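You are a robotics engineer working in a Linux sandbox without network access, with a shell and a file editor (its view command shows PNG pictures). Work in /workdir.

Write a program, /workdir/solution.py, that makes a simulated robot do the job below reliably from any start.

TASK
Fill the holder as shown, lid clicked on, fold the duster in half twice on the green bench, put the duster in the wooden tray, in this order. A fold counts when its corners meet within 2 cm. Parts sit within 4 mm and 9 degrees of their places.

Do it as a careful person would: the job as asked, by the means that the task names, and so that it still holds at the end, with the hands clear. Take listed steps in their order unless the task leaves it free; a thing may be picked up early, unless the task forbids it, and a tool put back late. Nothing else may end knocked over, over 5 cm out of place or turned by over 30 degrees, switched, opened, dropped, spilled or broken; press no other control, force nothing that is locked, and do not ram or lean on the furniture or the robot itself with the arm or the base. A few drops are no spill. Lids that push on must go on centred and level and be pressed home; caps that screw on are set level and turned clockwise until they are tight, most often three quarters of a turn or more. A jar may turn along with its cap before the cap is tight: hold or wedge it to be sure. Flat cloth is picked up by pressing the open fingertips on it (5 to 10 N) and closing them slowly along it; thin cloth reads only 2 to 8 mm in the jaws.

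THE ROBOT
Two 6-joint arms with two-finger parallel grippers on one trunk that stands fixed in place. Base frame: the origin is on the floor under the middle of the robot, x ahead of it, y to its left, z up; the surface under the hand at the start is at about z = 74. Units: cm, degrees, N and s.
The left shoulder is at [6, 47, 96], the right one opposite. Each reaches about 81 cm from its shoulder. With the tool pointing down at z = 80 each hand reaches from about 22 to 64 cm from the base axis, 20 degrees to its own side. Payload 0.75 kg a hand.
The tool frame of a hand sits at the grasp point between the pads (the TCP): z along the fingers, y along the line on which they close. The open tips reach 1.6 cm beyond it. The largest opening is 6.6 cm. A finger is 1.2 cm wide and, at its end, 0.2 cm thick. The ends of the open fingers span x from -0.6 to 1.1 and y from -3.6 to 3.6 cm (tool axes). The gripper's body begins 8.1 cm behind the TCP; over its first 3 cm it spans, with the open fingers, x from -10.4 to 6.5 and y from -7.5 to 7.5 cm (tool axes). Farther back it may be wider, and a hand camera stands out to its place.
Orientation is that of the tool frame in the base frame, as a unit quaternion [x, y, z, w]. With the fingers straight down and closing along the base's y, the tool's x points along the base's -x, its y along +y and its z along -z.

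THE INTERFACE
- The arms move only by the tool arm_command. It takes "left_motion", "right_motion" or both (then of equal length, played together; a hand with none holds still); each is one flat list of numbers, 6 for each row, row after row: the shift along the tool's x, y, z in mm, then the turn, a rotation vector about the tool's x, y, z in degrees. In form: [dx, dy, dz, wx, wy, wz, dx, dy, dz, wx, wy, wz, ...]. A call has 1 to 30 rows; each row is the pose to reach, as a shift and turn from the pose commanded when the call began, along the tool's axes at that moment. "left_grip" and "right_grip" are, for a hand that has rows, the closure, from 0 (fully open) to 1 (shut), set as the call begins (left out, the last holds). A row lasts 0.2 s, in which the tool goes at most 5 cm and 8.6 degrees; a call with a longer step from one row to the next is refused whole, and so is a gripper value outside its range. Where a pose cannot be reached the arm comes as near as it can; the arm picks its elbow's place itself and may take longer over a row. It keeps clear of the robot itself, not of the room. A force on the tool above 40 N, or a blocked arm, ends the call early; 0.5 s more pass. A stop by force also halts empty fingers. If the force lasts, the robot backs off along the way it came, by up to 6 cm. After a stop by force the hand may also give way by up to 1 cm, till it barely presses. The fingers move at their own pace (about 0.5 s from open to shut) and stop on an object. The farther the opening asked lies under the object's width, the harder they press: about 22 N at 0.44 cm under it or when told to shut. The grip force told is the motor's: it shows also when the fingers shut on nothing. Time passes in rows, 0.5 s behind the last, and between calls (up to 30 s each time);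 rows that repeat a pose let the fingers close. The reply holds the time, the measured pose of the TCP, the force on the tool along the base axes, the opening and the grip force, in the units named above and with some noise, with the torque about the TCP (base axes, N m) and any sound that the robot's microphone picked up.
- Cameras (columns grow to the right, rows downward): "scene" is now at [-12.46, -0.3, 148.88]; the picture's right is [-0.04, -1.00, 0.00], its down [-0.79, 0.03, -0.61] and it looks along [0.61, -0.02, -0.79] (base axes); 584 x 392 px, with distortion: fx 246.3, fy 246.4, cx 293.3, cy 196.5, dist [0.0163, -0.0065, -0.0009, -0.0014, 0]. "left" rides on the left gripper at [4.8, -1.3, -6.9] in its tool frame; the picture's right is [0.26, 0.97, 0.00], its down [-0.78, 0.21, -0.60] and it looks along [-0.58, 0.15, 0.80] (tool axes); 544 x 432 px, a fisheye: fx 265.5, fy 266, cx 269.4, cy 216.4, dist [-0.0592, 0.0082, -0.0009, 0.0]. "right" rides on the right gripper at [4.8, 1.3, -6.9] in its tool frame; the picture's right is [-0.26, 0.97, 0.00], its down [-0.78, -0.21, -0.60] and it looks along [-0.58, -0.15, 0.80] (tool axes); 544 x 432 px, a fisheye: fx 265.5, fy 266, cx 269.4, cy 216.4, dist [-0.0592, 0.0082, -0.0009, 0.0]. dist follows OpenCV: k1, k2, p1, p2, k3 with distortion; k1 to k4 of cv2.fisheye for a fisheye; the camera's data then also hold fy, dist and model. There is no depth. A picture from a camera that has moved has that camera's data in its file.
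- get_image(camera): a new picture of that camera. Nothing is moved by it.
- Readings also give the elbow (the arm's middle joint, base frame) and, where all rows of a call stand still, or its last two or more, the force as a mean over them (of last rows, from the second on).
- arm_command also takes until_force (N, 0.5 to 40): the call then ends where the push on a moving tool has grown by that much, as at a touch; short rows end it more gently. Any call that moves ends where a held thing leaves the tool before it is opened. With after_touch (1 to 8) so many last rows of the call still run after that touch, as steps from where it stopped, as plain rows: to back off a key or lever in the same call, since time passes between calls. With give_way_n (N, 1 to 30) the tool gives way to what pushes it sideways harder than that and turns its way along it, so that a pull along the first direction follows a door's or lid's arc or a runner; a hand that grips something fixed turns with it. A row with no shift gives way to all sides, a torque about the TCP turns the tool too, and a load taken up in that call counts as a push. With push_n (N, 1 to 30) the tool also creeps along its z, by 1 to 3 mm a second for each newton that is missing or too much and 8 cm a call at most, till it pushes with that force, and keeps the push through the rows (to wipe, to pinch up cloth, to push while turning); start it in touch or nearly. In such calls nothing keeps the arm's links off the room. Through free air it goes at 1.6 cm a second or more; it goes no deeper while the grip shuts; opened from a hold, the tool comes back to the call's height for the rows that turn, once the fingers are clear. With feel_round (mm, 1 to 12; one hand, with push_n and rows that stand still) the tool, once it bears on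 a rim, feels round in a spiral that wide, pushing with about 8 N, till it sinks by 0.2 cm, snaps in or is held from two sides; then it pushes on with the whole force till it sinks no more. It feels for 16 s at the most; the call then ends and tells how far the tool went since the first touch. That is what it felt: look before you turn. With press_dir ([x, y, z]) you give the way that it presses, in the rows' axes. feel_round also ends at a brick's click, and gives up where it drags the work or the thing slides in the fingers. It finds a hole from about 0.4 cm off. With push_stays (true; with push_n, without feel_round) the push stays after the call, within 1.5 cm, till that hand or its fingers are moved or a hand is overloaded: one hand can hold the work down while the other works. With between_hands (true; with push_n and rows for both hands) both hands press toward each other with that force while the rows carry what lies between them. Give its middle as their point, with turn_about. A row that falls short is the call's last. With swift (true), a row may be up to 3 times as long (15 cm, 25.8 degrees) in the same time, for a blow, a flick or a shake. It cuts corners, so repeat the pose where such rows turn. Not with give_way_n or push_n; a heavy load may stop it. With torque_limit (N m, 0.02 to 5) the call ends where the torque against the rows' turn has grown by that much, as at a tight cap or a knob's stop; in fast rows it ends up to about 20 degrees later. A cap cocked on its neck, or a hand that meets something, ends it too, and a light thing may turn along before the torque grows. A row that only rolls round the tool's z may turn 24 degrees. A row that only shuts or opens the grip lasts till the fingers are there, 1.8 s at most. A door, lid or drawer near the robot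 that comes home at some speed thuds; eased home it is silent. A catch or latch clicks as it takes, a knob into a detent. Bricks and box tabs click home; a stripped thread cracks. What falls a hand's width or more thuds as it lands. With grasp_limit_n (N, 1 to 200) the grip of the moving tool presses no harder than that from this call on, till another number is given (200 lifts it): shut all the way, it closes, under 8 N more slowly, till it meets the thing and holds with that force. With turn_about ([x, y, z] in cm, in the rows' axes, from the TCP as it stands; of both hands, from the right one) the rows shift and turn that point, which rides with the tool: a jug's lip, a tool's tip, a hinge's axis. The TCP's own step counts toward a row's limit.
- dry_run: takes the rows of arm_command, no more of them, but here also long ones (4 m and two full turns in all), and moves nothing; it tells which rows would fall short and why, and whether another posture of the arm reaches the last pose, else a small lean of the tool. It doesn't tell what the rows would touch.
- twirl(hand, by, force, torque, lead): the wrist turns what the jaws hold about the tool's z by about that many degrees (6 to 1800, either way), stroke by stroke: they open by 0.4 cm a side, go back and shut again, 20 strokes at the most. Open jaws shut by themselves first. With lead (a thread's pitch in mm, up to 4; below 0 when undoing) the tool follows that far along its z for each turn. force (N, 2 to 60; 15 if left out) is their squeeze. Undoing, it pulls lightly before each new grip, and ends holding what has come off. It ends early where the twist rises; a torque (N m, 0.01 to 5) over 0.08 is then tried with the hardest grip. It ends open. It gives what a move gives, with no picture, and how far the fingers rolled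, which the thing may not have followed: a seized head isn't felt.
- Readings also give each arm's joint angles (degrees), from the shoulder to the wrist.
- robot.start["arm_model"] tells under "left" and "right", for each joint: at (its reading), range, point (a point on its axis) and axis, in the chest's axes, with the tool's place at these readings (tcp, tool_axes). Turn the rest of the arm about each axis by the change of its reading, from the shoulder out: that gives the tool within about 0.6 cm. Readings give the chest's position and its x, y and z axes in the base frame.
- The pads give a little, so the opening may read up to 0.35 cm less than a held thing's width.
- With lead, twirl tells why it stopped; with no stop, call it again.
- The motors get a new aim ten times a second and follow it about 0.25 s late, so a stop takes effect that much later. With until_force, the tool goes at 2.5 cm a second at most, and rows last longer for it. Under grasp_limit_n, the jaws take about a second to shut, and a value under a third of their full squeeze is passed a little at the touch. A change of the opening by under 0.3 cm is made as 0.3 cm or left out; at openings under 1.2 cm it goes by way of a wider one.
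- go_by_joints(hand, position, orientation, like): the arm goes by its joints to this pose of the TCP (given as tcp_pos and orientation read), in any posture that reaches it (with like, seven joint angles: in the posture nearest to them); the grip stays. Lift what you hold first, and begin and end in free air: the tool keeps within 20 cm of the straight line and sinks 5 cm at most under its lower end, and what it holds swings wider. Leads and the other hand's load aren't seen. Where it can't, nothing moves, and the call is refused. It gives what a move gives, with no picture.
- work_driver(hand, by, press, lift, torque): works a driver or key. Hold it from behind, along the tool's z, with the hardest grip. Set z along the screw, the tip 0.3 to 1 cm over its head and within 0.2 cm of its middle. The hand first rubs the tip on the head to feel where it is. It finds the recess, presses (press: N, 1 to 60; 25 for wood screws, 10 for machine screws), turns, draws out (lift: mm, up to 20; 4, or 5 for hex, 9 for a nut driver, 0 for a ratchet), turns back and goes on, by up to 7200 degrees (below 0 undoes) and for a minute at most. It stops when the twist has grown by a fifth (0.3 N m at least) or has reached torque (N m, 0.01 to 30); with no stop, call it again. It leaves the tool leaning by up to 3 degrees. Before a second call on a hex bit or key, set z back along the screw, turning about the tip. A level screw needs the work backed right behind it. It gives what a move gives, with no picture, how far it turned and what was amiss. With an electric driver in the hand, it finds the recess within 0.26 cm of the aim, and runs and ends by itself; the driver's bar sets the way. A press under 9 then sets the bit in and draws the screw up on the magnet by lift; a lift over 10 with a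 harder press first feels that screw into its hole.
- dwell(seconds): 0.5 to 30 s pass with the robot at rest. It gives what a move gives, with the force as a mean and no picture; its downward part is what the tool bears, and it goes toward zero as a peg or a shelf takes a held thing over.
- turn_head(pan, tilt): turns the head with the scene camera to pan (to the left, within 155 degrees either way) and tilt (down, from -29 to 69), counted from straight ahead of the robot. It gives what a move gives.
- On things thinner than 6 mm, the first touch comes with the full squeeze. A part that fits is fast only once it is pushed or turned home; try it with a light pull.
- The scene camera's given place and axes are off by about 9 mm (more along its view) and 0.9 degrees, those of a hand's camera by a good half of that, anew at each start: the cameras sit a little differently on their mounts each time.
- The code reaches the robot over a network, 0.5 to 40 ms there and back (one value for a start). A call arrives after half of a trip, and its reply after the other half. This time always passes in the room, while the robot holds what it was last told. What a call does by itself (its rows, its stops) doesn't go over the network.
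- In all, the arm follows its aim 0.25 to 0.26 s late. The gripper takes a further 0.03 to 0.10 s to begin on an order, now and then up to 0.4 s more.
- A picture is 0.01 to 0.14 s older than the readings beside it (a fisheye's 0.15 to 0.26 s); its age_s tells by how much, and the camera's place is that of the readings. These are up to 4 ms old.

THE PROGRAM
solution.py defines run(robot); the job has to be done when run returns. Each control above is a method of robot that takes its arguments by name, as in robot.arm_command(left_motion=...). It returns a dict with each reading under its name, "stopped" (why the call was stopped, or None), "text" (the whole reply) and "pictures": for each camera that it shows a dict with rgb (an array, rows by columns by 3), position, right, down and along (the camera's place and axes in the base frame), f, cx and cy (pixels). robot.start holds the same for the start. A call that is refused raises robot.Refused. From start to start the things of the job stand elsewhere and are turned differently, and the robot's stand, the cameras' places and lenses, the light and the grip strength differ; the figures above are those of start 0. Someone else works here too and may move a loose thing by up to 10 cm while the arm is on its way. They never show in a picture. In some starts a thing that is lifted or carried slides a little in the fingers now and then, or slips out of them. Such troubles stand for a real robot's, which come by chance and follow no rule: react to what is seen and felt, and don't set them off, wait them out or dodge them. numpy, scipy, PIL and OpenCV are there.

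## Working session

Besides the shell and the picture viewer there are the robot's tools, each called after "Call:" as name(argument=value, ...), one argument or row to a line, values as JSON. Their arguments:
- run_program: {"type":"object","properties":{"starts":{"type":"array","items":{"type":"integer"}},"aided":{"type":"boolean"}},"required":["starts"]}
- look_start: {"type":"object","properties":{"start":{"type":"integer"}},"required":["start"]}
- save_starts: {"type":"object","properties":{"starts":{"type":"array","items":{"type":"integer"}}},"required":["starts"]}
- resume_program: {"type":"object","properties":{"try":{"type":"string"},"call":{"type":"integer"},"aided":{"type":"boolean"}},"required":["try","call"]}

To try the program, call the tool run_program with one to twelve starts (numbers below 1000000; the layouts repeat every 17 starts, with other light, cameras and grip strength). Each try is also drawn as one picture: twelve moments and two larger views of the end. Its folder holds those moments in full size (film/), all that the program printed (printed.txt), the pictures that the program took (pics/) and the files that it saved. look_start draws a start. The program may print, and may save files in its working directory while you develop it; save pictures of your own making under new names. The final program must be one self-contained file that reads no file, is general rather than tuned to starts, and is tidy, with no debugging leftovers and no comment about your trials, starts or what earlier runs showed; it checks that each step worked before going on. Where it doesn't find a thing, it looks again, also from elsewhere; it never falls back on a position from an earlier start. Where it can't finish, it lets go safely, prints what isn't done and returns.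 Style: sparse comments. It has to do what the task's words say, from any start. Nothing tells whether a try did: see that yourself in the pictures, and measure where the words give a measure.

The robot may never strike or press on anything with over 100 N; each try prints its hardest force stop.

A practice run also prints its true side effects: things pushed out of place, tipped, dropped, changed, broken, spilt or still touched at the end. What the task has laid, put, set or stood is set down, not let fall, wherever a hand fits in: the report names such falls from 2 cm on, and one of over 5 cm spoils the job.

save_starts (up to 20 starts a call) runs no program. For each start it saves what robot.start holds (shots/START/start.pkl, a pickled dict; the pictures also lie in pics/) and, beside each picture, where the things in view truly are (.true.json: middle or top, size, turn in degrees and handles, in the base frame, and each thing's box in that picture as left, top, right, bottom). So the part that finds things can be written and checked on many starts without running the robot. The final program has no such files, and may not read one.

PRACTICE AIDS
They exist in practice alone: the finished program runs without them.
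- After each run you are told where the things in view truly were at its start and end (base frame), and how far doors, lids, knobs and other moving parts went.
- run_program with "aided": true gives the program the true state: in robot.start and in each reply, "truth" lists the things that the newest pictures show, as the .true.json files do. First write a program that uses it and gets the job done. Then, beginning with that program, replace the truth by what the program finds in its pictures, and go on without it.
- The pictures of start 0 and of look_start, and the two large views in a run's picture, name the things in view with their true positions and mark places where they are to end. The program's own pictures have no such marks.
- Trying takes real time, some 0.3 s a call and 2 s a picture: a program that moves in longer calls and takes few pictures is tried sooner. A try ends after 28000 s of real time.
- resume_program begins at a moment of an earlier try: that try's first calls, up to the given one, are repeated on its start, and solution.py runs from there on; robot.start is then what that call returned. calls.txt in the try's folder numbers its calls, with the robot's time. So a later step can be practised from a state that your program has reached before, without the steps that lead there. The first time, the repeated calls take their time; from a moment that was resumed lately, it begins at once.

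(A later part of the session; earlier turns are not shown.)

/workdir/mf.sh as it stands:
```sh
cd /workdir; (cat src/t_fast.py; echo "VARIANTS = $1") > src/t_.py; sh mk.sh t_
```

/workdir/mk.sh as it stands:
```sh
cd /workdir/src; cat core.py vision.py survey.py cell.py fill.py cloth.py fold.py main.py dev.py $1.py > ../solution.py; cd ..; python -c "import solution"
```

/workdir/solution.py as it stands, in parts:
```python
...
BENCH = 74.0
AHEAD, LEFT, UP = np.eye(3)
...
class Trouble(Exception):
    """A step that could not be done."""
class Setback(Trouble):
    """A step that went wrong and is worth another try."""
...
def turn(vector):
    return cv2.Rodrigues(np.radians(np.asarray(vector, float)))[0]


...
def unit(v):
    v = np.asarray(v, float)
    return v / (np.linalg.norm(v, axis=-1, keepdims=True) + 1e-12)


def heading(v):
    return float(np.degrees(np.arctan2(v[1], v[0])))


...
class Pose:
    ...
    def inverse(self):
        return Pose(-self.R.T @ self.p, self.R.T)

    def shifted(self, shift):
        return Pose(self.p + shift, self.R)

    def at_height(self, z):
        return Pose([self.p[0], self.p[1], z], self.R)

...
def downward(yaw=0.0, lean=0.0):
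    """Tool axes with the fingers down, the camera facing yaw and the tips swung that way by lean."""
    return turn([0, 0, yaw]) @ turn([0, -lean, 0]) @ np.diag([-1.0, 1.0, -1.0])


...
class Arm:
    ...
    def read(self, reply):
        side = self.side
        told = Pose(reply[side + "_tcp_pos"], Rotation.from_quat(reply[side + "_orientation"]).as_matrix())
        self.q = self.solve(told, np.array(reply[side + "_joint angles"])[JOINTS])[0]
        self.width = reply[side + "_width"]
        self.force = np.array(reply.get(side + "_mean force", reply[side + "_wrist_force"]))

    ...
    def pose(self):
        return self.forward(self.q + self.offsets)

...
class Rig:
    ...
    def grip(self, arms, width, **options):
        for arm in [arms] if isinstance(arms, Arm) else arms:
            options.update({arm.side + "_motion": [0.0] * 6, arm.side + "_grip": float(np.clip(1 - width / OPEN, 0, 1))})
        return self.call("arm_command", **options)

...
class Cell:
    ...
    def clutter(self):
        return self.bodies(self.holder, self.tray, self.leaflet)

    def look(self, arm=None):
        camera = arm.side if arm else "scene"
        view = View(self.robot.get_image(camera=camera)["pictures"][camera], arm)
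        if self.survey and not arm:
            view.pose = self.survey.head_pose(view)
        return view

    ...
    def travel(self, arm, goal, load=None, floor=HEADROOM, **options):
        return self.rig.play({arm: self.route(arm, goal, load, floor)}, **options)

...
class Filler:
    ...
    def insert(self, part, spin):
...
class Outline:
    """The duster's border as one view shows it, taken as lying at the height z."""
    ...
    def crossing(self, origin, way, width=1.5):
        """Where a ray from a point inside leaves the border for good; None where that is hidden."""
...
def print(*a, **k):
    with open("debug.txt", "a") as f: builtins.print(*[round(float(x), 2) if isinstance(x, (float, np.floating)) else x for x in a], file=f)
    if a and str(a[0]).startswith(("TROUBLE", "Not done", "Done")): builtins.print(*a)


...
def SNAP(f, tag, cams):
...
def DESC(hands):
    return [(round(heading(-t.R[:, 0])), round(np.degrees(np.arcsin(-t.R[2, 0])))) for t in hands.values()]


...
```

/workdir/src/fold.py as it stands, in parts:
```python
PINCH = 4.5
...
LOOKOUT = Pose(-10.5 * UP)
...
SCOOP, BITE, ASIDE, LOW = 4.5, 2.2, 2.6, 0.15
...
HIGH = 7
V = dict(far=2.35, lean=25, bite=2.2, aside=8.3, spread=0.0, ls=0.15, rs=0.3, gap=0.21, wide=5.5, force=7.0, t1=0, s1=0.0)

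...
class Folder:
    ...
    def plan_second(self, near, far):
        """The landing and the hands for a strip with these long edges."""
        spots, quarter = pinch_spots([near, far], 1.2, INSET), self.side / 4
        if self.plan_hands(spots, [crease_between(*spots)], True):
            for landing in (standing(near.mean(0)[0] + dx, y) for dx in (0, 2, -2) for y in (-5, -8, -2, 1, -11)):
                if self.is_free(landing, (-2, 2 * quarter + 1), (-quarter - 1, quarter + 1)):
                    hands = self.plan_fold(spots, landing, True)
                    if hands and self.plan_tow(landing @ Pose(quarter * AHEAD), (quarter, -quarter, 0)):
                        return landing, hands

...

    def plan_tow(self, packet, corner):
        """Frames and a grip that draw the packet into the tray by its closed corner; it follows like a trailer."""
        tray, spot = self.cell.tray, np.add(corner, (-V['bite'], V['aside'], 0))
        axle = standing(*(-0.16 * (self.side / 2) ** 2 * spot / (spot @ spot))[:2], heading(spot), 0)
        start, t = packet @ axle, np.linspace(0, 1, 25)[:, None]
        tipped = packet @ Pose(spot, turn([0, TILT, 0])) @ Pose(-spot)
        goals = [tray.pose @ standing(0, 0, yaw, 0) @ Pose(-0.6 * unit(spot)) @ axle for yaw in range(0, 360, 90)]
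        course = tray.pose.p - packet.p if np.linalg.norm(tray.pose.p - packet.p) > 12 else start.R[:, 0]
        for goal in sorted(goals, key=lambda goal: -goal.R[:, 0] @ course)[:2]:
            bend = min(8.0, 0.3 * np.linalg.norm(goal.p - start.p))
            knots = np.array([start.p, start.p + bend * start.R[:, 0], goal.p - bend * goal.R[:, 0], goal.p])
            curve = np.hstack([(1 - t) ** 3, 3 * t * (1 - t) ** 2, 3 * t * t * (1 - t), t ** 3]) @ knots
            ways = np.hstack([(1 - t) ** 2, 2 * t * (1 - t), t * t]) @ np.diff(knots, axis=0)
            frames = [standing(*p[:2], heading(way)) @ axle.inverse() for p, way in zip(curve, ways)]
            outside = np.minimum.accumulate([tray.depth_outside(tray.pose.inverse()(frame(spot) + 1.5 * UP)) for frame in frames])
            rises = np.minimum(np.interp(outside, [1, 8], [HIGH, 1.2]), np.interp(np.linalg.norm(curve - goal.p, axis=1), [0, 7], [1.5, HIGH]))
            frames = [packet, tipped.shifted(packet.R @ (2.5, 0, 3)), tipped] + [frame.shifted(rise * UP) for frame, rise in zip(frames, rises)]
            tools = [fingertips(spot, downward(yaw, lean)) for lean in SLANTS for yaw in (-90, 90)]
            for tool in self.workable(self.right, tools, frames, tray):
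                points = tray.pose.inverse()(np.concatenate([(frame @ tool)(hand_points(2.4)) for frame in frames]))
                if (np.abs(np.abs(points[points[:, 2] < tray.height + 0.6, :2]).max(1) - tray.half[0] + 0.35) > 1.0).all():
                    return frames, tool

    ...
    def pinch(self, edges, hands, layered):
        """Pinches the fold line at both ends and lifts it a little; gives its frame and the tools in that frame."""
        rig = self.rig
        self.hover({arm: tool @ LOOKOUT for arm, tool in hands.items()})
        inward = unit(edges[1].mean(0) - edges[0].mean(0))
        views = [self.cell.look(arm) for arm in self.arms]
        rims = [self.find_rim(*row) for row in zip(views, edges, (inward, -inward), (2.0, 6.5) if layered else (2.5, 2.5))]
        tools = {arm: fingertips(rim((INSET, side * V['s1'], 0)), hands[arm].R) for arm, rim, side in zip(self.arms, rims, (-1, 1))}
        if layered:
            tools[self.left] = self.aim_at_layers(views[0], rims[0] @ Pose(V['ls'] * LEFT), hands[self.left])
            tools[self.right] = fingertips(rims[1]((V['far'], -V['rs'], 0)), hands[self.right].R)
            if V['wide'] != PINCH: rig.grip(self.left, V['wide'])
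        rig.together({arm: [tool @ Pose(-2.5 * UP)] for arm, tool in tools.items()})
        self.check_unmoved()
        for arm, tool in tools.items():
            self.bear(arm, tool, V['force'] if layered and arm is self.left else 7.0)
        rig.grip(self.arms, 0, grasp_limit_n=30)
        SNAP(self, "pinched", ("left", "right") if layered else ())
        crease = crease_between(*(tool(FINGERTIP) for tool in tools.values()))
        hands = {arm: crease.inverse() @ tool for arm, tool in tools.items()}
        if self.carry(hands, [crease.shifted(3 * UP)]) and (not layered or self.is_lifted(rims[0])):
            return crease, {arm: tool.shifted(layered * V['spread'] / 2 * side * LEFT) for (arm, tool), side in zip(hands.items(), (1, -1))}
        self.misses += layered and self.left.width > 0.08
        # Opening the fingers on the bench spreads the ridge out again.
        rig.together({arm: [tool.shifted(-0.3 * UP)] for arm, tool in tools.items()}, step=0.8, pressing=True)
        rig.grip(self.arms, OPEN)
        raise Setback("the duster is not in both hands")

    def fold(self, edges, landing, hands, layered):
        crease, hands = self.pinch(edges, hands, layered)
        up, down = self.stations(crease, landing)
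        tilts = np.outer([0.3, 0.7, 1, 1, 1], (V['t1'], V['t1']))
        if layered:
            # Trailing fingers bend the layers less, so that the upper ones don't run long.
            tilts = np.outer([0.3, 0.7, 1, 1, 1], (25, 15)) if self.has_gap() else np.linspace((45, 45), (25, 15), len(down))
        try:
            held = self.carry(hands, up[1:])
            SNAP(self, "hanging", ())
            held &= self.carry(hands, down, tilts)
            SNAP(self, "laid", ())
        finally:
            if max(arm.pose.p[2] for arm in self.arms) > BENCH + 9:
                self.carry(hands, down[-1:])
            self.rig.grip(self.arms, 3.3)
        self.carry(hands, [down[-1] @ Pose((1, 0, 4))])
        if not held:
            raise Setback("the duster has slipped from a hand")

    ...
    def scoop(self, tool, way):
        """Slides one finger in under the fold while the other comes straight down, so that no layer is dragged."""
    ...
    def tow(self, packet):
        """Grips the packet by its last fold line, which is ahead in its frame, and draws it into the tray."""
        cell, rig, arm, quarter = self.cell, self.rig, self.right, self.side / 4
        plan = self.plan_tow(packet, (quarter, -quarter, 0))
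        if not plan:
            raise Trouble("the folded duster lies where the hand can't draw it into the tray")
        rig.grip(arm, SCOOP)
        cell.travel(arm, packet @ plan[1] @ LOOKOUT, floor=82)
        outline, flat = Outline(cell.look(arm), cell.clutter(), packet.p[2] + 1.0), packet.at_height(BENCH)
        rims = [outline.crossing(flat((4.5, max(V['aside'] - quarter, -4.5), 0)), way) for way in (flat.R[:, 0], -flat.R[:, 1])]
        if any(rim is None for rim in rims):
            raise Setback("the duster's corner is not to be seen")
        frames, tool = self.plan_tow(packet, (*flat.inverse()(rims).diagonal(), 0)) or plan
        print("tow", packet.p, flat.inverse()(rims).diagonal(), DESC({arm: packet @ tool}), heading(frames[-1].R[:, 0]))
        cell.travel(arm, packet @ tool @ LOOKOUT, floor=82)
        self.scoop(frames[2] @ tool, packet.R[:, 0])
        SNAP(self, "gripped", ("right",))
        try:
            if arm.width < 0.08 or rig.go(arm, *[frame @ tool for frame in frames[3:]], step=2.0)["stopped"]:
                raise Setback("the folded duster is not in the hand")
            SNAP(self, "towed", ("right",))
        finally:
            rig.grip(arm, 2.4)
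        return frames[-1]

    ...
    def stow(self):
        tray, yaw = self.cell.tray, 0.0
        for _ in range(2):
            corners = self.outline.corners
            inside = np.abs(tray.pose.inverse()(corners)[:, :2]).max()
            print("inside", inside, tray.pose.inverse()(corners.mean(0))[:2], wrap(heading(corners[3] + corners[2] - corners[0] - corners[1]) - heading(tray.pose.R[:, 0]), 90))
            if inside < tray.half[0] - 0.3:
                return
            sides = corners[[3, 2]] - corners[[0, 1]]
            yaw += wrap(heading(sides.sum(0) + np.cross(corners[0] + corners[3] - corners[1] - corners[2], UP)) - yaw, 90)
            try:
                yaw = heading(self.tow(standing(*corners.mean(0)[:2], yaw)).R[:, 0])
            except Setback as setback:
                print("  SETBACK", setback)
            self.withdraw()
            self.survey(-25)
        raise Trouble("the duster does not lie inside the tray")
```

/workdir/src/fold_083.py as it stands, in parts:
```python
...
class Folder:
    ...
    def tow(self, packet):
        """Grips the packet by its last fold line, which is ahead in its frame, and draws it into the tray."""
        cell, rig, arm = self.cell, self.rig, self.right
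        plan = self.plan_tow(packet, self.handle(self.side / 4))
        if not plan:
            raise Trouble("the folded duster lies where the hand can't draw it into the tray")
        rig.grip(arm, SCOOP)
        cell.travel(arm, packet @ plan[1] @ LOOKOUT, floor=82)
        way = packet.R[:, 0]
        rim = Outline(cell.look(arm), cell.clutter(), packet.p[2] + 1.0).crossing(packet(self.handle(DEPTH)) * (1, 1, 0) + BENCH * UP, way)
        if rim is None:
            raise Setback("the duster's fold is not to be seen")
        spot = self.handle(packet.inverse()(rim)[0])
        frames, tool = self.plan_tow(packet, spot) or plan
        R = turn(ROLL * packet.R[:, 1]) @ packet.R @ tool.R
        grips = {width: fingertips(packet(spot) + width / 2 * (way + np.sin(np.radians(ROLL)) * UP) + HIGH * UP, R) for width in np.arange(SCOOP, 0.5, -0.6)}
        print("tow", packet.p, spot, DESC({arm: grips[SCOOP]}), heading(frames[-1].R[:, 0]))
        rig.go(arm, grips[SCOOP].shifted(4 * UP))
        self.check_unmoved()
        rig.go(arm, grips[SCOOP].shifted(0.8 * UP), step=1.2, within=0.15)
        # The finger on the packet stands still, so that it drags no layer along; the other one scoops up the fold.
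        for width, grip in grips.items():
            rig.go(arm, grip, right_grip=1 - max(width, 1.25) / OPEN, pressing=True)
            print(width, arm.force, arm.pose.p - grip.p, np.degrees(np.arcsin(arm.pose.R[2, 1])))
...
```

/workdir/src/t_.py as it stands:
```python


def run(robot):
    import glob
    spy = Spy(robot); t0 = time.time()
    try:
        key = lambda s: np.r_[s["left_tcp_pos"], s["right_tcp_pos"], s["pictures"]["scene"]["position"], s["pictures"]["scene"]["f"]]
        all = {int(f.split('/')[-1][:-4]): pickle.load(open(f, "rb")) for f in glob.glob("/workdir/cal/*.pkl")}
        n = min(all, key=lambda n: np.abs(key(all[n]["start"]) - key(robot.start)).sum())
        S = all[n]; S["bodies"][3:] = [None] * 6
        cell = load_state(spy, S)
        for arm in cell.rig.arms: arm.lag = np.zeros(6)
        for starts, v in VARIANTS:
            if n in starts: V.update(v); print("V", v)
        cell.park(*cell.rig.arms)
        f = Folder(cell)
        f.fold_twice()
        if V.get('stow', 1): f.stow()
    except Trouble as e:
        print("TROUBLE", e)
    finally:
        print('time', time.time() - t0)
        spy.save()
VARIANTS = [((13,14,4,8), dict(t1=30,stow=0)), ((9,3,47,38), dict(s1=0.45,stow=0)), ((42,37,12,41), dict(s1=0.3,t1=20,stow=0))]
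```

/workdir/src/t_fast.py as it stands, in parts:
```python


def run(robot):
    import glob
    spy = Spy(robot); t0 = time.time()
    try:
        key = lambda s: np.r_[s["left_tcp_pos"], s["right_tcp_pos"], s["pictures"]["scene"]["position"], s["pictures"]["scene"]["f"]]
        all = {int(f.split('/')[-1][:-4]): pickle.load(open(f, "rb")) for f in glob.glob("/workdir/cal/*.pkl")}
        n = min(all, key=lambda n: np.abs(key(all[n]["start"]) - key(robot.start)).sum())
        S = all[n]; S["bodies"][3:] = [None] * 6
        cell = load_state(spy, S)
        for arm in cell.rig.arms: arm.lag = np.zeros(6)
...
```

View /workdir/pics/a.png

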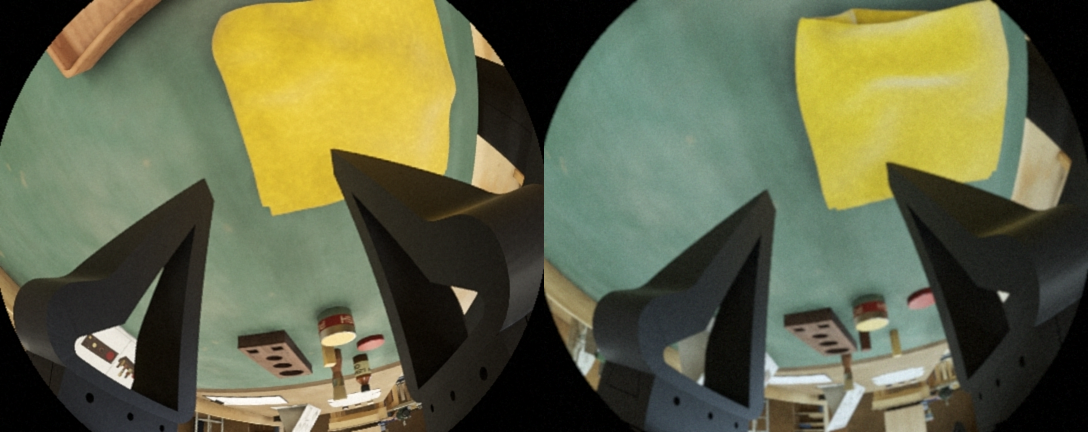

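```bash
cd /workdir; python - <<'E'
s=open('src/fold.py').read()
a=s.index("    def plan_tow(self, packet, corner):"); b=s.index("        axle = standing")
s=s[:a]+'''    def plan_tow(self, packet, front):
        """Frames and a grip that draw the packet into the tray by its last fold line; it follows like a trailer."""
        tray, spot = self.cell.tray, np.array([front - V['bite'], V['aside'], 0])
'''+s[b:]
s=s.replace("Pose(-0.6 * unit(spot)) @ axle","Pose(V['past'] * unit(spot)) @ axle")
s=s.replace("""frames = [packet, tipped.shifted(packet.R @ (2.5, 0, 3)), tipped] + [""","""wide = tipped.shifted(LOW * UP + SCOOP / 2 * tipped.R[:, 0])
            frames = [packet, wide.shifted(3 * UP), wide, tipped] + [""")
s=s.replace("self.plan_tow(landing @ Pose(quarter * AHEAD), (quarter, -quarter, 0))","self.plan_tow(landing @ Pose(quarter * AHEAD), quarter)")
a=s.index("        cell, rig, arm, quarter = self.cell, self.rig, self.right, self.side / 4"); b=s.index("        SNAP(self, \"gripped\"")
s=s[:a]+'''        cell, rig, arm = self.cell, self.rig, self.right
        plan = self.plan_tow(packet, self.side / 4)
        if not plan:
            raise Trouble("the folded duster lies where the hand can't draw it into the tray")
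        rig.grip(arm, SCOOP)
        cell.travel(arm, packet @ plan[1] @ LOOKOUT, floor=82)
        rim = Outline(cell.look(arm), cell.clutter(), packet.p[2] + 1.0).crossing(packet.at_height(BENCH)(4.5 * AHEAD), packet.R[:, 0])
        if rim is None:
            raise Setback("the duster's fold line is not to be seen")
        frames, tool = self.plan_tow(packet, packet.inverse()(rim)[0]) or plan
        print("tow", packet.p, packet.inverse()(rim)[0], DESC({arm: packet @ tool}), heading(frames[-1].R[:, 0]))
        cell.travel(arm, packet @ tool @ LOOKOUT, floor=82)
        self.scoop(frames[3] @ tool, packet.R[:, 0])
'''+s[b:]
s=s.replace("for frame in frames[3:]], step=2.0)","for frame in frames[4:]], step=2.0)")
s=s.replace("aside=8.3,","aside=-0.3, past=0.9, rw=4.5,").replace("t1=0,","t1=30,")
s=s.replace("            if V['wide'] != PINCH: rig.grip(self.left, V['wide'])\n","            rig.grip(self.left, V['wide'])\n            if V['rw'] != PINCH: rig.grip(self.right, V['rw'])\n")
s=s.replace("""            SNAP(self, "laid", ())\n""","")
s=s.replace("""print("inside", inside, tray.pose.inverse()(corners.mean(0))[:2],""","""print("inside", inside, turn([0, 0, -yaw])[:2] @ (corners.mean(0) - tray.pose.p),""")
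open('src/fold.py','w').write(s)
E
grep -n "across = turn" src/fold.py; python - <<'E'
import sys; sys.path.insert(0,'/workdir')
from solution import *
print(turn(-28*np.cross(UP,AHEAD))@AHEAD, turn([0,28,0])@AHEAD, (turn([0,28,0])@downward(-90))[:,2])
E
```

```text
339:        across = turn(-TILT * np.cross(UP, way)) @ way
```

```bash
cd /workdir; rm -f debug.txt; python - <<'E'
s=open('src/fold.py').read()
s=s.replace("SCOOP / 2 * tipped.R[:, 0])","SCOOP / 2 * tipped.R[:, 0] * (1, 1, -1))")
open('src/fold.py','w').write(s)
E
cat > lc.sh <<'E'
for d in /workdir/runs/$1_*; do echo "${d##*_start} $(grep '^V' $d/debug.txt | tr -d "'{} " | cut -c2-) | $(grep -E "outline.*c1-2" $d/debug.txt | sed -n 2p | sed 's/.* c0 /c0 /; s/ c2 .*//') | $(grep -E "ALL|TROUBLE|SETBACK|^inside [0-9]\.|^inside 1[0-9]\." $d/debug.txt | grep -vE "${X:-gripped|towed|hanging}" | sed 's/ c3 [^xc]*x/ x/; s/ area.*ext [0-9.]* [0-9.]*//; s/ w [0-9.]* / w /; s/^[0-9]* //; s/outline //; s/hanging/H/' | cut -c1-80 | tr '\n' '|')"; done
E
sh mf.sh "[((13,14,4,9,3,41), dict(rs=0.1)), ((8,47,38,42,37,12), dict(rs=0.15,rw=5.4))]"
```

```text
(no output)
```

Call:
run_program(
  starts=[13,14,4,8,9,3,47,38,42,37,12,41],
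  aided=true,
)

```text
start 13: the program ran to its end; ended at 200 s after 101 calls; force stops 0; side effects: none; picture: runs/103_start13/film.png
truly, at the start (base frame, cm): polish tin middle [45.0, 33.1, 76.1], turned -153.0 degrees; lemon oil bottle middle [44.9, 61.3, 78.7], turned 135.0 degrees; round wax brush middle [48.6, 40.9, 79.6], turned -35.0 degrees; pale filler stick middle [49.1, 54.9, 77.1], turned -142.0 degrees; dark filler stick middle [36.3, 27.8, 77.1], turned -67.0 degrees; red lid middle [33.7, 49.2, 74.6], turned 39.0 degrees; duster middle [43.5, 4.9, 74.0], its own corners [[26.9, 23.7, 74.1], [25.1, -10.6, 74.1], [59.2, -13.1, 74.1], [61.0, 21.2, 74.1]], 100% lying open; green bench top [65.0, 7.0, 74.0], turned -90.0 degrees; wooden tray top [48.6, -33.5, 74.5], turned -78.0 degrees; wooden tray middle [48.6, -33.5, 75.5], turned -78.0 degrees
truly, at the end (base frame, cm): polish tin middle [45.0, 33.1, 76.1], turned -153.0 degrees; lemon oil bottle middle [44.9, 61.3, 78.7], turned 135.0 degrees; round wax brush middle [48.6, 40.9, 79.6], turned -35.0 degrees; pale filler stick middle [49.1, 54.9, 77.1], turned -142.0 degrees; dark filler stick middle [36.3, 27.8, 77.1], turned -67.0 degrees; red lid middle [33.7, 49.2, 74.6], turned 39.0 degrees; duster middle [48.7, -32.3, 75.0], its own corners [[56.6, -23.6, 74.6], [55.4, -23.9, 74.9], [55.7, -23.1, 74.8], [55.7, -23.3, 74.7]], 27% lying open; green bench top [65.0, 7.0, 74.0], turned -90.0 degrees; wooden tray top [48.6, -33.5, 74.5], turned -78.0 degrees; wooden tray middle [48.6, -33.5, 75.5], turned -78.0 degrees

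start 14: the program ran to its end; ended at 202 s after 90 calls; force stops 0; side effects: none; picture: runs/103_start14/film.png
truly, at the start (base frame, cm): polish tin middle [42.9, 17.9, 76.1], turned -173.0 degrees; lemon oil bottle middle [39.8, 43.7, 78.7], turned 147.0 degrees; round wax brush middle [44.9, 34.7, 79.6], turned -68.0 degrees; pale filler stick middle [45.1, 24.0, 77.1], turned -115.0 degrees; dark filler stick middle [28.2, 32.2, 77.1], turned -125.0 degrees; red lid middle [37.4, 34.0, 74.6], turned -174.0 degrees; duster middle [47.0, -3.1, 74.0], its own corners [[29.7, 14.9, 74.1], [29.4, -19.5, 74.1], [63.5, -20.3, 74.1], [63.8, 14.0, 74.1]], 100% lying open; green bench top [65.0, -3.0, 74.0], turned -90.0 degrees; wooden tray top [44.2, -36.3, 74.5], turned -78.0 degrees
truly, at the end (base frame, cm): polish tin middle [42.9, 17.9, 76.1], turned -173.0 degrees; lemon oil bottle middle [39.8, 43.7, 78.7], turned 147.0 degrees; round wax brush middle [44.9, 34.7, 79.6], turned -68.0 degrees; pale filler stick middle [45.1, 24.0, 77.1], turned -115.0 degrees; dark filler stick middle [28.2, 32.2, 77.1], turned -125.0 degrees; red lid middle [37.4, 34.0, 74.6], turned -174.0 degrees; duster middle [45.6, -36.3, 75.1], its own corners [[53.3, -27.8, 74.6], [52.3, -27.9, 74.9], [52.1, -27.5, 74.7], [52.4, -27.6, 74.7]], 26% lying open; green bench top [65.0, -3.0, 74.0], turned -90.0 degrees; wooden tray top [44.2, -36.3, 74.5], turned -78.0 degrees; wooden tray middle [44.2, -36.3, 75.5], turned -78.0 degrees

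start 4: the program ran to its end; ended at 187 s after 88 calls; force stops 0; side effects: none; picture: runs/103_start4/film.png
truly, at the start (base frame, cm): polish tin middle [45.1, 20.2, 76.1], turned 174.0 degrees; lemon oil bottle middle [28.2, 36.7, 78.7], turned 114.0 degrees; round wax brush middle [55.0, 48.4, 79.6], turned 48.0 degrees; pale filler stick middle [42.3, 38.7, 77.1], turned -110.0 degrees; dark filler stick middle [47.3, 27.7, 77.1], turned 65.0 degrees; red lid middle [36.2, 23.6, 74.6], turned 104.0 degrees; duster middle [43.7, -6.0, 74.0], its own corners [[26.7, 12.4, 74.1], [25.7, -22.0, 74.1], [59.9, -23.5, 74.1], [60.7, 10.7, 74.1]], 100% lying open; green bench top [65.0, -3.0, 74.0], turned -90.0 degrees; wooden tray top [55.1, -39.1, 74.5], turned -94.0 degrees
truly, at the end (base frame, cm): polish tin middle [45.1, 20.2, 76.1], turned 174.0 degrees; lemon oil bottle middle [28.2, 36.7, 78.7], turned 114.0 degrees; round wax brush middle [55.0, 48.4, 79.6], turned 48.0 degrees; pale filler stick middle [42.3, 38.7, 77.1], turned -110.0 degrees; dark filler stick middle [47.3, 27.7, 77.1], turned 65.0 degrees; red lid middle [36.2, 23.6, 74.6], turned 104.0 degrees; duster middle [56.4, -38.6, 75.0], its own corners [[66.2, -33.1, 74.6], [65.4, -32.6, 74.9], [66.4, -32.7, 74.8], [66.4, -32.9, 74.7]], 26% lying open; green bench top [65.0, -3.0, 74.0], turned -90.0 degrees; wooden tray top [55.1, -39.1, 74.5], turned -94.0 degrees; wooden tray middle [55.1, -39.1, 75.5], turned -94.0 degrees

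start 8: the program ran to its end; ended at 202 s after 92 calls; force stops 0; side effects: none; picture: runs/103_start8/film.png
truly, at the start (base frame, cm): polish tin middle [40.7, 20.7, 76.1], turned -104.0 degrees; lemon oil bottle middle [41.3, 39.5, 78.7], turned -97.0 degrees; round wax brush middle [49.6, 29.5, 79.6], turned 103.0 degrees; pale filler stick middle [37.8, 32.3, 77.1], turned 117.0 degrees; dark filler stick middle [56.9, 46.0, 77.1], turned -82.0 degrees; red lid middle [29.5, 40.2, 74.6], turned 76.0 degrees; duster middle [47.6, -4.9, 74.0], its own corners [[30.5, 13.4, 74.1], [29.7, -20.9, 74.1], [63.8, -22.4, 74.1], [64.6, 11.8, 74.1]], 100% lying open; green bench top [65.0, -3.0, 74.0], turned -90.0 degrees; wooden tray top [55.9, -43.3, 74.5], turned -63.0 degrees
truly, at the end (base frame, cm): polish tin middle [40.7, 20.7, 76.1], turned -104.0 degrees; lemon oil bottle middle [41.3, 39.5, 78.7], turned -97.0 degrees; round wax brush middle [49.6, 29.5, 79.6], turned 103.0 degrees; pale filler stick middle [37.8, 32.3, 77.1], turned 117.0 degrees; dark filler stick middle [56.9, 46.0, 77.1], turned -82.0 degrees; red lid middle [29.5, 40.2, 74.6], turned 76.0 degrees; duster middle [56.5, -42.7, 74.8], its own corners [[60.5, -31.6, 74.6], [60.1, -32.5, 74.9], [60.0, -31.7, 74.8], [59.7, -31.8, 74.7]], 27% lying open; green bench top [65.0, -3.0, 74.0], turned -90.0 degrees; wooden tray top [55.9, -43.3, 74.5], turned -63.0 degrees; wooden tray middle [55.9, -43.3, 75.5], turned -63.0 degrees

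start 9: the program ran to its end; ended at 435 s after 228 calls; force stops 0; side effects: none; picture: runs/103_start9/film.png
truly, at the start (base frame, cm): polish tin middle [40.1, 29.4, 76.1], turned 36.0 degrees; lemon oil bottle middle [41.5, 17.8, 78.7], turned 180.0 degrees; round wax brush middle [41.0, 39.8, 79.6], turned -85.0 degrees; pale filler stick middle [32.5, 30.5, 77.1], turned -55.0 degrees; dark filler stick middle [47.7, 43.1, 77.1], turned 42.0 degrees; red lid middle [41.7, 47.8, 74.6], turned 80.0 degrees; duster middle [44.3, -3.4, 74.0], its own corners [[25.5, 13.2, 74.1], [28.0, -21.1, 74.1], [62.2, -19.3, 74.1], [59.7, 15.0, 74.1]], 100% lying open; green bench top [65.0, -3.0, 74.0], turned -90.0 degrees; wooden tray top [55.9, -44.2, 74.5], turned -75.0 degrees
truly, at the end (base frame, cm): polish tin middle [40.1, 29.4, 76.1], turned 36.0 degrees; lemon oil bottle middle [41.5, 17.8, 78.7], turned 180.0 degrees; round wax brush middle [41.0, 39.8, 79.6], turned -85.0 degrees; pale filler stick middle [32.5, 30.5, 77.1], turned -55.0 degrees; dark filler stick middle [47.7, 43.1, 77.1], turned 42.0 degrees; red lid middle [41.7, 47.8, 74.6], turned 80.0 degrees; duster middle [36.1, -5.0, 74.2], its own corners [[28.3, 13.1, 74.1], [27.7, -21.3, 74.2], [28.0, -22.2, 74.1], [28.5, 12.2, 74.1]], 53% lying open; green bench top [65.0, -3.0, 74.0], turned -90.0 degrees; wooden tray top [55.9, -44.2, 74.5], turned -75.0 degrees; wooden tray middle [55.9, -44.2, 75.5], turned -75.0 degrees
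TROUBLE the duster can't be picked up

start 3: the program ran to its end; ended at 190 s after 90 calls; force stops 0; side effects: none; picture: runs/103_start3/film.png
truly, at the start (base frame, cm): polish tin middle [36.4, 29.0, 76.1], turned -5.0 degrees; lemon oil bottle middle [26.7, 48.6, 78.7], turned 24.0 degrees; round wax brush middle [24.7, 40.5, 79.6], turned -137.0 degrees; pale filler stick middle [30.2, 33.5, 77.1], turned -83.0 degrees; dark filler stick middle [39.6, 57.8, 77.1], turned -53.0 degrees; red lid middle [27.3, 26.4, 74.6], turned 106.0 degrees; duster middle [39.9, 1.3, 74.0], its own corners [[20.8, 17.4, 74.1], [24.1, -16.8, 74.1], [58.1, -14.1, 74.1], [54.8, 20.0, 74.1]], 100% lying open; green bench top [60.0, 2.0, 74.0], turned -90.0 degrees; wooden tray middle [47.4, -35.8, 75.5], turned -75.0 degrees
truly, at the end (base frame, cm): polish tin middle [36.4, 29.0, 76.1], turned -5.0 degrees; lemon oil bottle middle [26.7, 48.6, 78.7], turned 24.0 degrees; round wax brush middle [24.7, 40.5, 79.6], turned -137.0 degrees; pale filler stick middle [30.2, 33.5, 77.1], turned -83.0 degrees; dark filler stick middle [39.6, 57.8, 77.1], turned -53.0 degrees; red lid middle [27.3, 26.4, 74.6], turned 106.0 degrees; duster middle [47.4, -33.9, 74.9], its own corners [[54.7, -24.7, 74.6], [53.9, -25.1, 74.9], [53.3, -24.1, 74.7], [53.5, -24.3, 74.7]], 28% lying open; green bench top [60.0, 2.0, 74.0], turned -90.0 degrees; wooden tray top [47.4, -35.8, 74.5], turned -75.0 degrees; wooden tray middle [47.4, -35.8, 75.5], turned -75.0 degrees

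start 47: the program ran to its end; ended at 192 s after 94 calls; force stops 0; side effects: none; picture: runs/103_start47/film.png
truly, at the start (base frame, cm): polish tin middle [45.0, 33.1, 76.1], turned -153.0 degrees; lemon oil bottle middle [44.9, 61.2, 78.7], turned 135.0 degrees; round wax brush middle [48.6, 40.9, 79.6], turned -35.0 degrees; pale filler stick middle [49.1, 54.9, 77.1], turned -142.0 degrees; dark filler stick middle [36.3, 27.8, 77.1], turned -67.0 degrees; red lid middle [33.7, 49.2, 74.6], turned 39.0 degrees; duster middle [43.5, 4.9, 74.0], its own corners [[26.9, 23.7, 74.1], [25.1, -10.6, 74.1], [59.2, -13.1, 74.1], [61.0, 21.2, 74.1]], 100% lying open; green bench top [65.0, 7.0, 74.0], turned -90.0 degrees; wooden tray top [48.5, -33.5, 74.5], turned -78.0 degrees; wooden tray middle [48.5, -33.5, 75.5], turned -78.0 degrees
truly, at the end (base frame, cm): polish tin middle [45.0, 33.1, 76.1], turned -153.0 degrees; lemon oil bottle middle [44.9, 61.2, 78.7], turned 135.0 degrees; round wax brush middle [48.6, 40.9, 79.6], turned -35.0 degrees; pale filler stick middle [49.1, 54.9, 77.1], turned -142.0 degrees; dark filler stick middle [36.3, 27.8, 77.1], turned -67.0 degrees; red lid middle [33.7, 49.2, 74.6], turned 39.0 degrees; duster middle [48.9, -32.5, 75.0], its own corners [[56.8, -24.0, 74.6], [56.2, -24.9, 74.9], [55.9, -23.3, 74.7], [56.2, -23.5, 74.7]], 26% lying open; green bench top [65.0, 7.0, 74.0], turned -90.0 degrees; wooden tray top [48.5, -33.5, 74.5], turned -78.0 degrees; wooden tray middle [48.5, -33.5, 75.5], turned -78.0 degrees

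start 38: the program ran to its end; ended at 207 s after 100 calls; force stops 0; side effects: none; picture: runs/103_start38/film.png
truly, at the start (base frame, cm): polish tin middle [45.1, 20.2, 76.1], turned 174.0 degrees; lemon oil bottle middle [28.3, 36.7, 78.7], turned 114.0 degrees; round wax brush middle [55.0, 48.4, 79.6], turned 48.0 degrees; pale filler stick middle [42.3, 38.7, 77.1], turned -110.0 degrees; dark filler stick middle [47.3, 27.7, 77.1], turned 65.0 degrees; red lid middle [36.2, 23.6, 74.6], turned 104.0 degrees; duster middle [43.7, -6.0, 74.0], its own corners [[26.7, 12.4, 74.1], [25.7, -22.0, 74.1], [59.9, -23.6, 74.1], [60.7, 10.7, 74.1]], 100% lying open; green bench top [65.0, -3.0, 74.0], turned -90.0 degrees; wooden tray top [55.1, -39.1, 74.5], turned -94.0 degrees
truly, at the end (base frame, cm): polish tin middle [45.1, 20.2, 76.1], turned 174.0 degrees; lemon oil bottle middle [28.3, 36.7, 78.7], turned 114.0 degrees; round wax brush middle [55.0, 48.4, 79.6], turned 48.0 degrees; pale filler stick middle [42.3, 38.7, 77.1], turned -110.0 degrees; dark filler stick middle [47.3, 27.7, 77.1], turned 65.0 degrees; red lid middle [36.2, 23.6, 74.6], turned 104.0 degrees; duster middle [56.2, -38.3, 75.0], its own corners [[65.0, -32.0, 74.6], [65.5, -32.4, 74.9], [66.2, -31.1, 74.6], [65.6, -33.4, 74.6]], 27% lying open; green bench top [65.0, -3.0, 74.0], turned -90.0 degrees; wooden tray top [55.1, -39.1, 74.5], turned -94.0 degrees; wooden tray middle [55.1, -39.1, 75.5], turned -94.0 degrees

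start 42: the program ran to its end; ended at 197 s after 95 calls; force stops 0; side effects: none; picture: runs/103_start42/film.png
truly, at the start (base frame, cm): polish tin middle [40.7, 20.7, 76.1], turned -104.0 degrees; lemon oil bottle middle [41.3, 39.5, 78.7], turned -97.0 degrees; round wax brush middle [49.6, 29.5, 79.6], turned 103.0 degrees; pale filler stick middle [37.8, 32.3, 77.1], turned 117.0 degrees; dark filler stick middle [56.9, 46.0, 77.1], turned -82.0 degrees; red lid middle [29.5, 40.2, 74.6], turned 76.0 degrees; duster middle [47.6, -4.9, 74.0], its own corners [[30.5, 13.4, 74.1], [29.7, -20.9, 74.1], [63.8, -22.4, 74.1], [64.6, 11.9, 74.1]], 100% lying open; green bench top [65.0, -3.0, 74.0], turned -90.0 degrees; wooden tray top [55.9, -43.3, 74.5], turned -63.0 degrees
truly, at the end (base frame, cm): polish tin middle [40.7, 20.7, 76.1], turned -104.0 degrees; lemon oil bottle middle [41.3, 39.5, 78.7], turned -97.0 degrees; round wax brush middle [49.6, 29.5, 79.6], turned 103.0 degrees; pale filler stick middle [37.8, 32.3, 77.1], turned 117.0 degrees; dark filler stick middle [56.9, 46.0, 77.1], turned -82.0 degrees; red lid middle [29.5, 40.2, 74.6], turned 76.0 degrees; duster middle [54.9, -41.3, 74.9], its own corners [[59.5, -30.6, 74.6], [59.1, -31.1, 74.7], [56.1, -29.8, 76.0], [59.9, -31.4, 74.7]], 29% lying open; green bench top [65.0, -3.0, 74.0], turned -90.0 degrees; wooden tray top [55.9, -43.3, 74.5], turned -63.0 degrees; wooden tray middle [55.9, -43.3, 75.5], turned -63.0 degrees

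start 37: the program ran to its end; ended at 206 s after 95 calls; force stops 0; side effects: none; picture: runs/103_start37/film.png
truly, at the start (base frame, cm): polish tin middle [36.4, 29.0, 76.1], turned -5.0 degrees; lemon oil bottle middle [26.7, 48.6, 78.7], turned 24.0 degrees; round wax brush middle [24.7, 40.5, 79.6], turned -137.0 degrees; pale filler stick middle [30.2, 33.5, 77.1], turned -83.0 degrees; dark filler stick middle [39.6, 57.8, 77.1], turned -53.0 degrees; red lid middle [27.3, 26.4, 74.6], turned 106.0 degrees; duster middle [39.9, 1.3, 74.0], its own corners [[20.8, 17.4, 74.1], [24.0, -16.8, 74.1], [58.1, -14.2, 74.1], [54.8, 20.0, 74.1]], 100% lying open; green bench top [60.0, 2.0, 74.0], turned -90.0 degrees; wooden tray top [47.4, -35.8, 74.5], turned -75.0 degrees
truly, at the end (base frame, cm): polish tin middle [36.4, 29.0, 76.1], turned -5.0 degrees; lemon oil bottle middle [26.7, 48.6, 78.7], turned 24.0 degrees; round wax brush middle [24.7, 40.5, 79.6], turned -137.0 degrees; pale filler stick middle [30.2, 33.5, 77.1], turned -83.0 degrees; red lid middle [27.3, 26.4, 74.6], turned 106.0 degrees; duster middle [48.4, -35.2, 74.8], its own corners [[56.5, -26.3, 74.6], [54.9, -26.1, 74.8], [54.5, -25.9, 74.8], [55.4, -26.1, 74.7]], 27% lying open; green bench top [60.0, 2.0, 74.0], turned -90.0 degrees; wooden tray top [47.4, -35.8, 74.5], turned -75.0 degrees; wooden tray middle [47.4, -35.8, 75.5], turned -75.0 degrees

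start 12: the program ran to its end; ended at 154 s after 64 calls; force stops 0; side effects: none; picture: runs/103_start12/film.png
truly, at the start (base frame, cm): polish tin middle [27.4, 36.7, 76.1], turned -134.0 degrees; lemon oil bottle middle [26.7, 26.8, 78.7], turned 75.0 degrees; round wax brush middle [38.6, 44.1, 79.6], turned 120.0 degrees; pale filler stick middle [32.4, 51.0, 77.1], turned -79.0 degrees; dark filler stick middle [37.2, 35.7, 77.1], turned 15.0 degrees; red lid middle [31.7, 19.6, 74.6], turned 16.0 degrees; duster middle [40.2, -0.9, 74.0], its own corners [[23.2, 17.5, 74.1], [22.2, -16.9, 74.1], [56.4, -18.5, 74.1], [57.2, 15.8, 74.1]], 100% lying open; green bench top [60.0, -3.0, 74.0], turned -90.0 degrees; wooden tray top [51.3, -44.4, 74.5], turned -96.0 degrees
truly, at the end (base frame, cm): polish tin middle [27.4, 36.7, 76.1], turned -134.0 degrees; lemon oil bottle middle [26.7, 26.8, 78.7], turned 75.0 degrees; round wax brush middle [38.6, 44.1, 79.6], turned 120.0 degrees; pale filler stick middle [32.4, 51.0, 77.1], turned -79.0 degrees; dark filler stick middle [37.2, 35.7, 77.1], turned 15.0 degrees; red lid middle [31.7, 19.6, 74.6], turned 16.0 degrees; duster middle [36.7, -9.3, 74.8], its own corners [[30.5, -0.5, 74.1], [27.0, -4.6, 74.1], [27.6, -2.4, 74.2], [27.7, -1.9, 74.1]], 28% lying open; green bench top [60.0, -3.0, 74.0], turned -90.0 degrees; wooden tray top [51.3, -44.4, 74.5], turned -96.0 degrees; wooden tray middle [51.3, -44.4, 75.5], turned -96.0 degrees
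TROUBLE the folded duster lies where the hand can't draw it into the tray

start 41: the program ran to its end; ended at 207 s after 96 calls; force stops 0; side effects: none; picture: runs/103_start41/film.png
truly, at the start (base frame, cm): polish tin middle [41.7, 12.3, 76.1], turned 31.0 degrees; lemon oil bottle middle [36.5, 31.3, 78.7], turned -80.0 degrees; round wax brush middle [49.4, 38.6, 79.6], turned 31.0 degrees; pale filler stick middle [48.8, 17.7, 77.1], turned -63.0 degrees; dark filler stick middle [40.7, 42.2, 77.1], turned 78.0 degrees; red lid middle [29.4, 21.4, 74.6], turned -35.0 degrees; duster middle [45.6, -12.7, 74.0], its own corners [[30.1, 7.0, 74.1], [26.4, -27.2, 74.1], [60.3, -31.5, 74.1], [64.0, 2.6, 74.1]], 100% lying open; green bench top [65.0, -13.0, 74.0], turned -90.0 degrees; wooden tray top [41.0, -50.3, 74.5], turned -83.0 degrees
truly, at the end (base frame, cm): polish tin middle [45.0, 12.6, 76.1], turned 39.0 degrees; lemon oil bottle middle [36.5, 31.3, 78.7], turned -80.0 degrees; round wax brush middle [49.4, 38.6, 79.6], turned 31.0 degrees; pale filler stick middle [48.8, 17.7, 77.1], turned -63.0 degrees; dark filler stick middle [40.7, 42.2, 77.1], turned 78.0 degrees; red lid middle [29.4, 21.4, 74.6], turned -35.0 degrees; duster middle [41.1, -49.2, 74.9], its own corners [[51.1, -41.7, 74.6], [44.3, -40.5, 74.8], [48.5, -39.9, 74.7], [48.8, -39.9, 74.6]], 28% lying open; green bench top [65.0, -13.0, 74.0], turned -90.0 degrees; wooden tray top [41.0, -50.3, 74.5], turned -83.0 degrees; wooden tray middle [41.0, -50.3, 75.5], turned -83.0 degrees
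```

```bash
cd /workdir; sh lc.sh 103
```

```text
12 rs:0.15,rw:5.4 | c0 -0.2 0.9 c1-2 -0.4 0.9 | x 2.8 -0.7 -0.1 y 1.4 -2.7 -0.5 ALL 5.4|TROUBLE the folded duster lies where the hand can't draw it into the tray|
13 rs:0.1 | c0 0 0.8 c1-2 -0.1 0.8 | x 0.3 0.3 -0.1 y 0.8 0.1 0.6 ALL 0.9|x 0.4 0.6 -0.2 y 0.9 -0.4 0 ALL 1.3|inside 9.84 [-0.16  1.22] -4.16|
14 rs:0.1 | c0 -0.3 0.6 c1-2 0 0.6 | x 0.6 0.8 -0.2 y 1.3 0.2 0.1 ALL 1.5|x 0.3 0.3 -0.1 y 0.9 -0.1 -0.3 ALL 1.2|inside 10.65 [0.31 1.43] -11.91|
3 rs:0.1 | c0 -0.3 0.8 c1-2 -0.4 0.7 | x 0.5 0.1 -0.6 y 1.0 0.7 0.2 ALL 1.4|x 0.6 0.9 -0.2 y 1.1 0.2 -0.2 ALL 1.5|inside 9.96 [-1.04  1.23] -5.09|
37 rs:0.15,rw:5.4 | c0 -0.3 0.8 c1-2 -0.5 0.8 | x 0.5 -0.1 -0.9 y 0.9 0.1 -0.8 ALL 2.2|x 0.3 -0.1 -0.3 y 1.1 -0.5 -0.9 ALL 2.0|inside 11.18 [0.49 1.8 ] -9.69|
38 rs:0.15,rw:5.4 | c0 -0.4 0.7 c1-2 -0.1 0.6 | x -1.1 -1.3 -1.9 y -1.3 -0.2 0.3 ALL 1.9|x -1.2 -1.0 -2.4 y -0.9 -0.3 0.1 ALL 2.4|inside 11.01 [-1.21  2.35] -11.03|
4 rs:0.1 | c0 -0.2 0.8 c1-2 0 0.7 | x 0.2 -0.1 -0.3 y -0.4 -1.0 0.2 ALL 1.2|x 0.2 0 -0.2 y -0.1 -1.0 0 ALL 1.1|inside 11.45 [-0.24  2.48] -14.36|
41 rs:0.1 | c0 -0.3 0.8 c1-2 -0.1 0.4 | x 1.9 -1.8 -0.9 y 0.5 -4.2 0.3 ALL 6.0|x 2.0 0.1 0 y 2.1 -4.5 -0.3 ALL 6.9|inside 10.01 [0.01 1.25] 1.03|
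42 rs:0.15,rw:5.4 | c0 -0.4 0.8 c1-2 -0.1 0.6 | x -1.1 -1.7 -3.6 y -0.1 -0.9 -2.2 ALL 4.2|x -0.9 -0.6 -3.1 y 0 -0.6 -2.7 z -0.1 0 1.3 ALL 4.3|inside 9.44 [-1.15  0.34] -3.21|
47 rs:0.15,rw:5.4 | c0 -0.3 0.6 c1-2 0 0.7 | x 0.4 1.4 -0.2 y 0.7 0.9 0.7 ALL 1.7|x 0.5 1.4 -0.2 y 0.6 -0.1 -0.3 ALL 1.6|inside 10.09 [-0.24  1.47] -7.99|
8 rs:0.15,rw:5.4 | c0 -0.4 0.7 c1-2 -0.2 0.5 | x 0.2 0 -0.2 y 0.6 0.4 0.8 ALL 0.8|x 0.2 0.8 0 y 0.8 0 0.3 ALL 1.0|inside 9.14 [0.8  0.82] 0.75|
9 rs:0.1 | c0 -0.2 0.9 c1-2 -0.3 0.9 |  SETBACK the left hand can't get to the duster| SETBACK the left hand can't get to the duster| SETBACK the left hand can't get to the duster| SETBACK the left hand can't get to the duster| SETBACK the left hand can't get to the duster| SETBACK the left hand can't get to the duster| SETBACK the left hand can't get to the duster| SETBACK the left hand can't get to the duster| SETBACK the left hand can't get to the duster|TROUBLE the duster can't be picked up|
```

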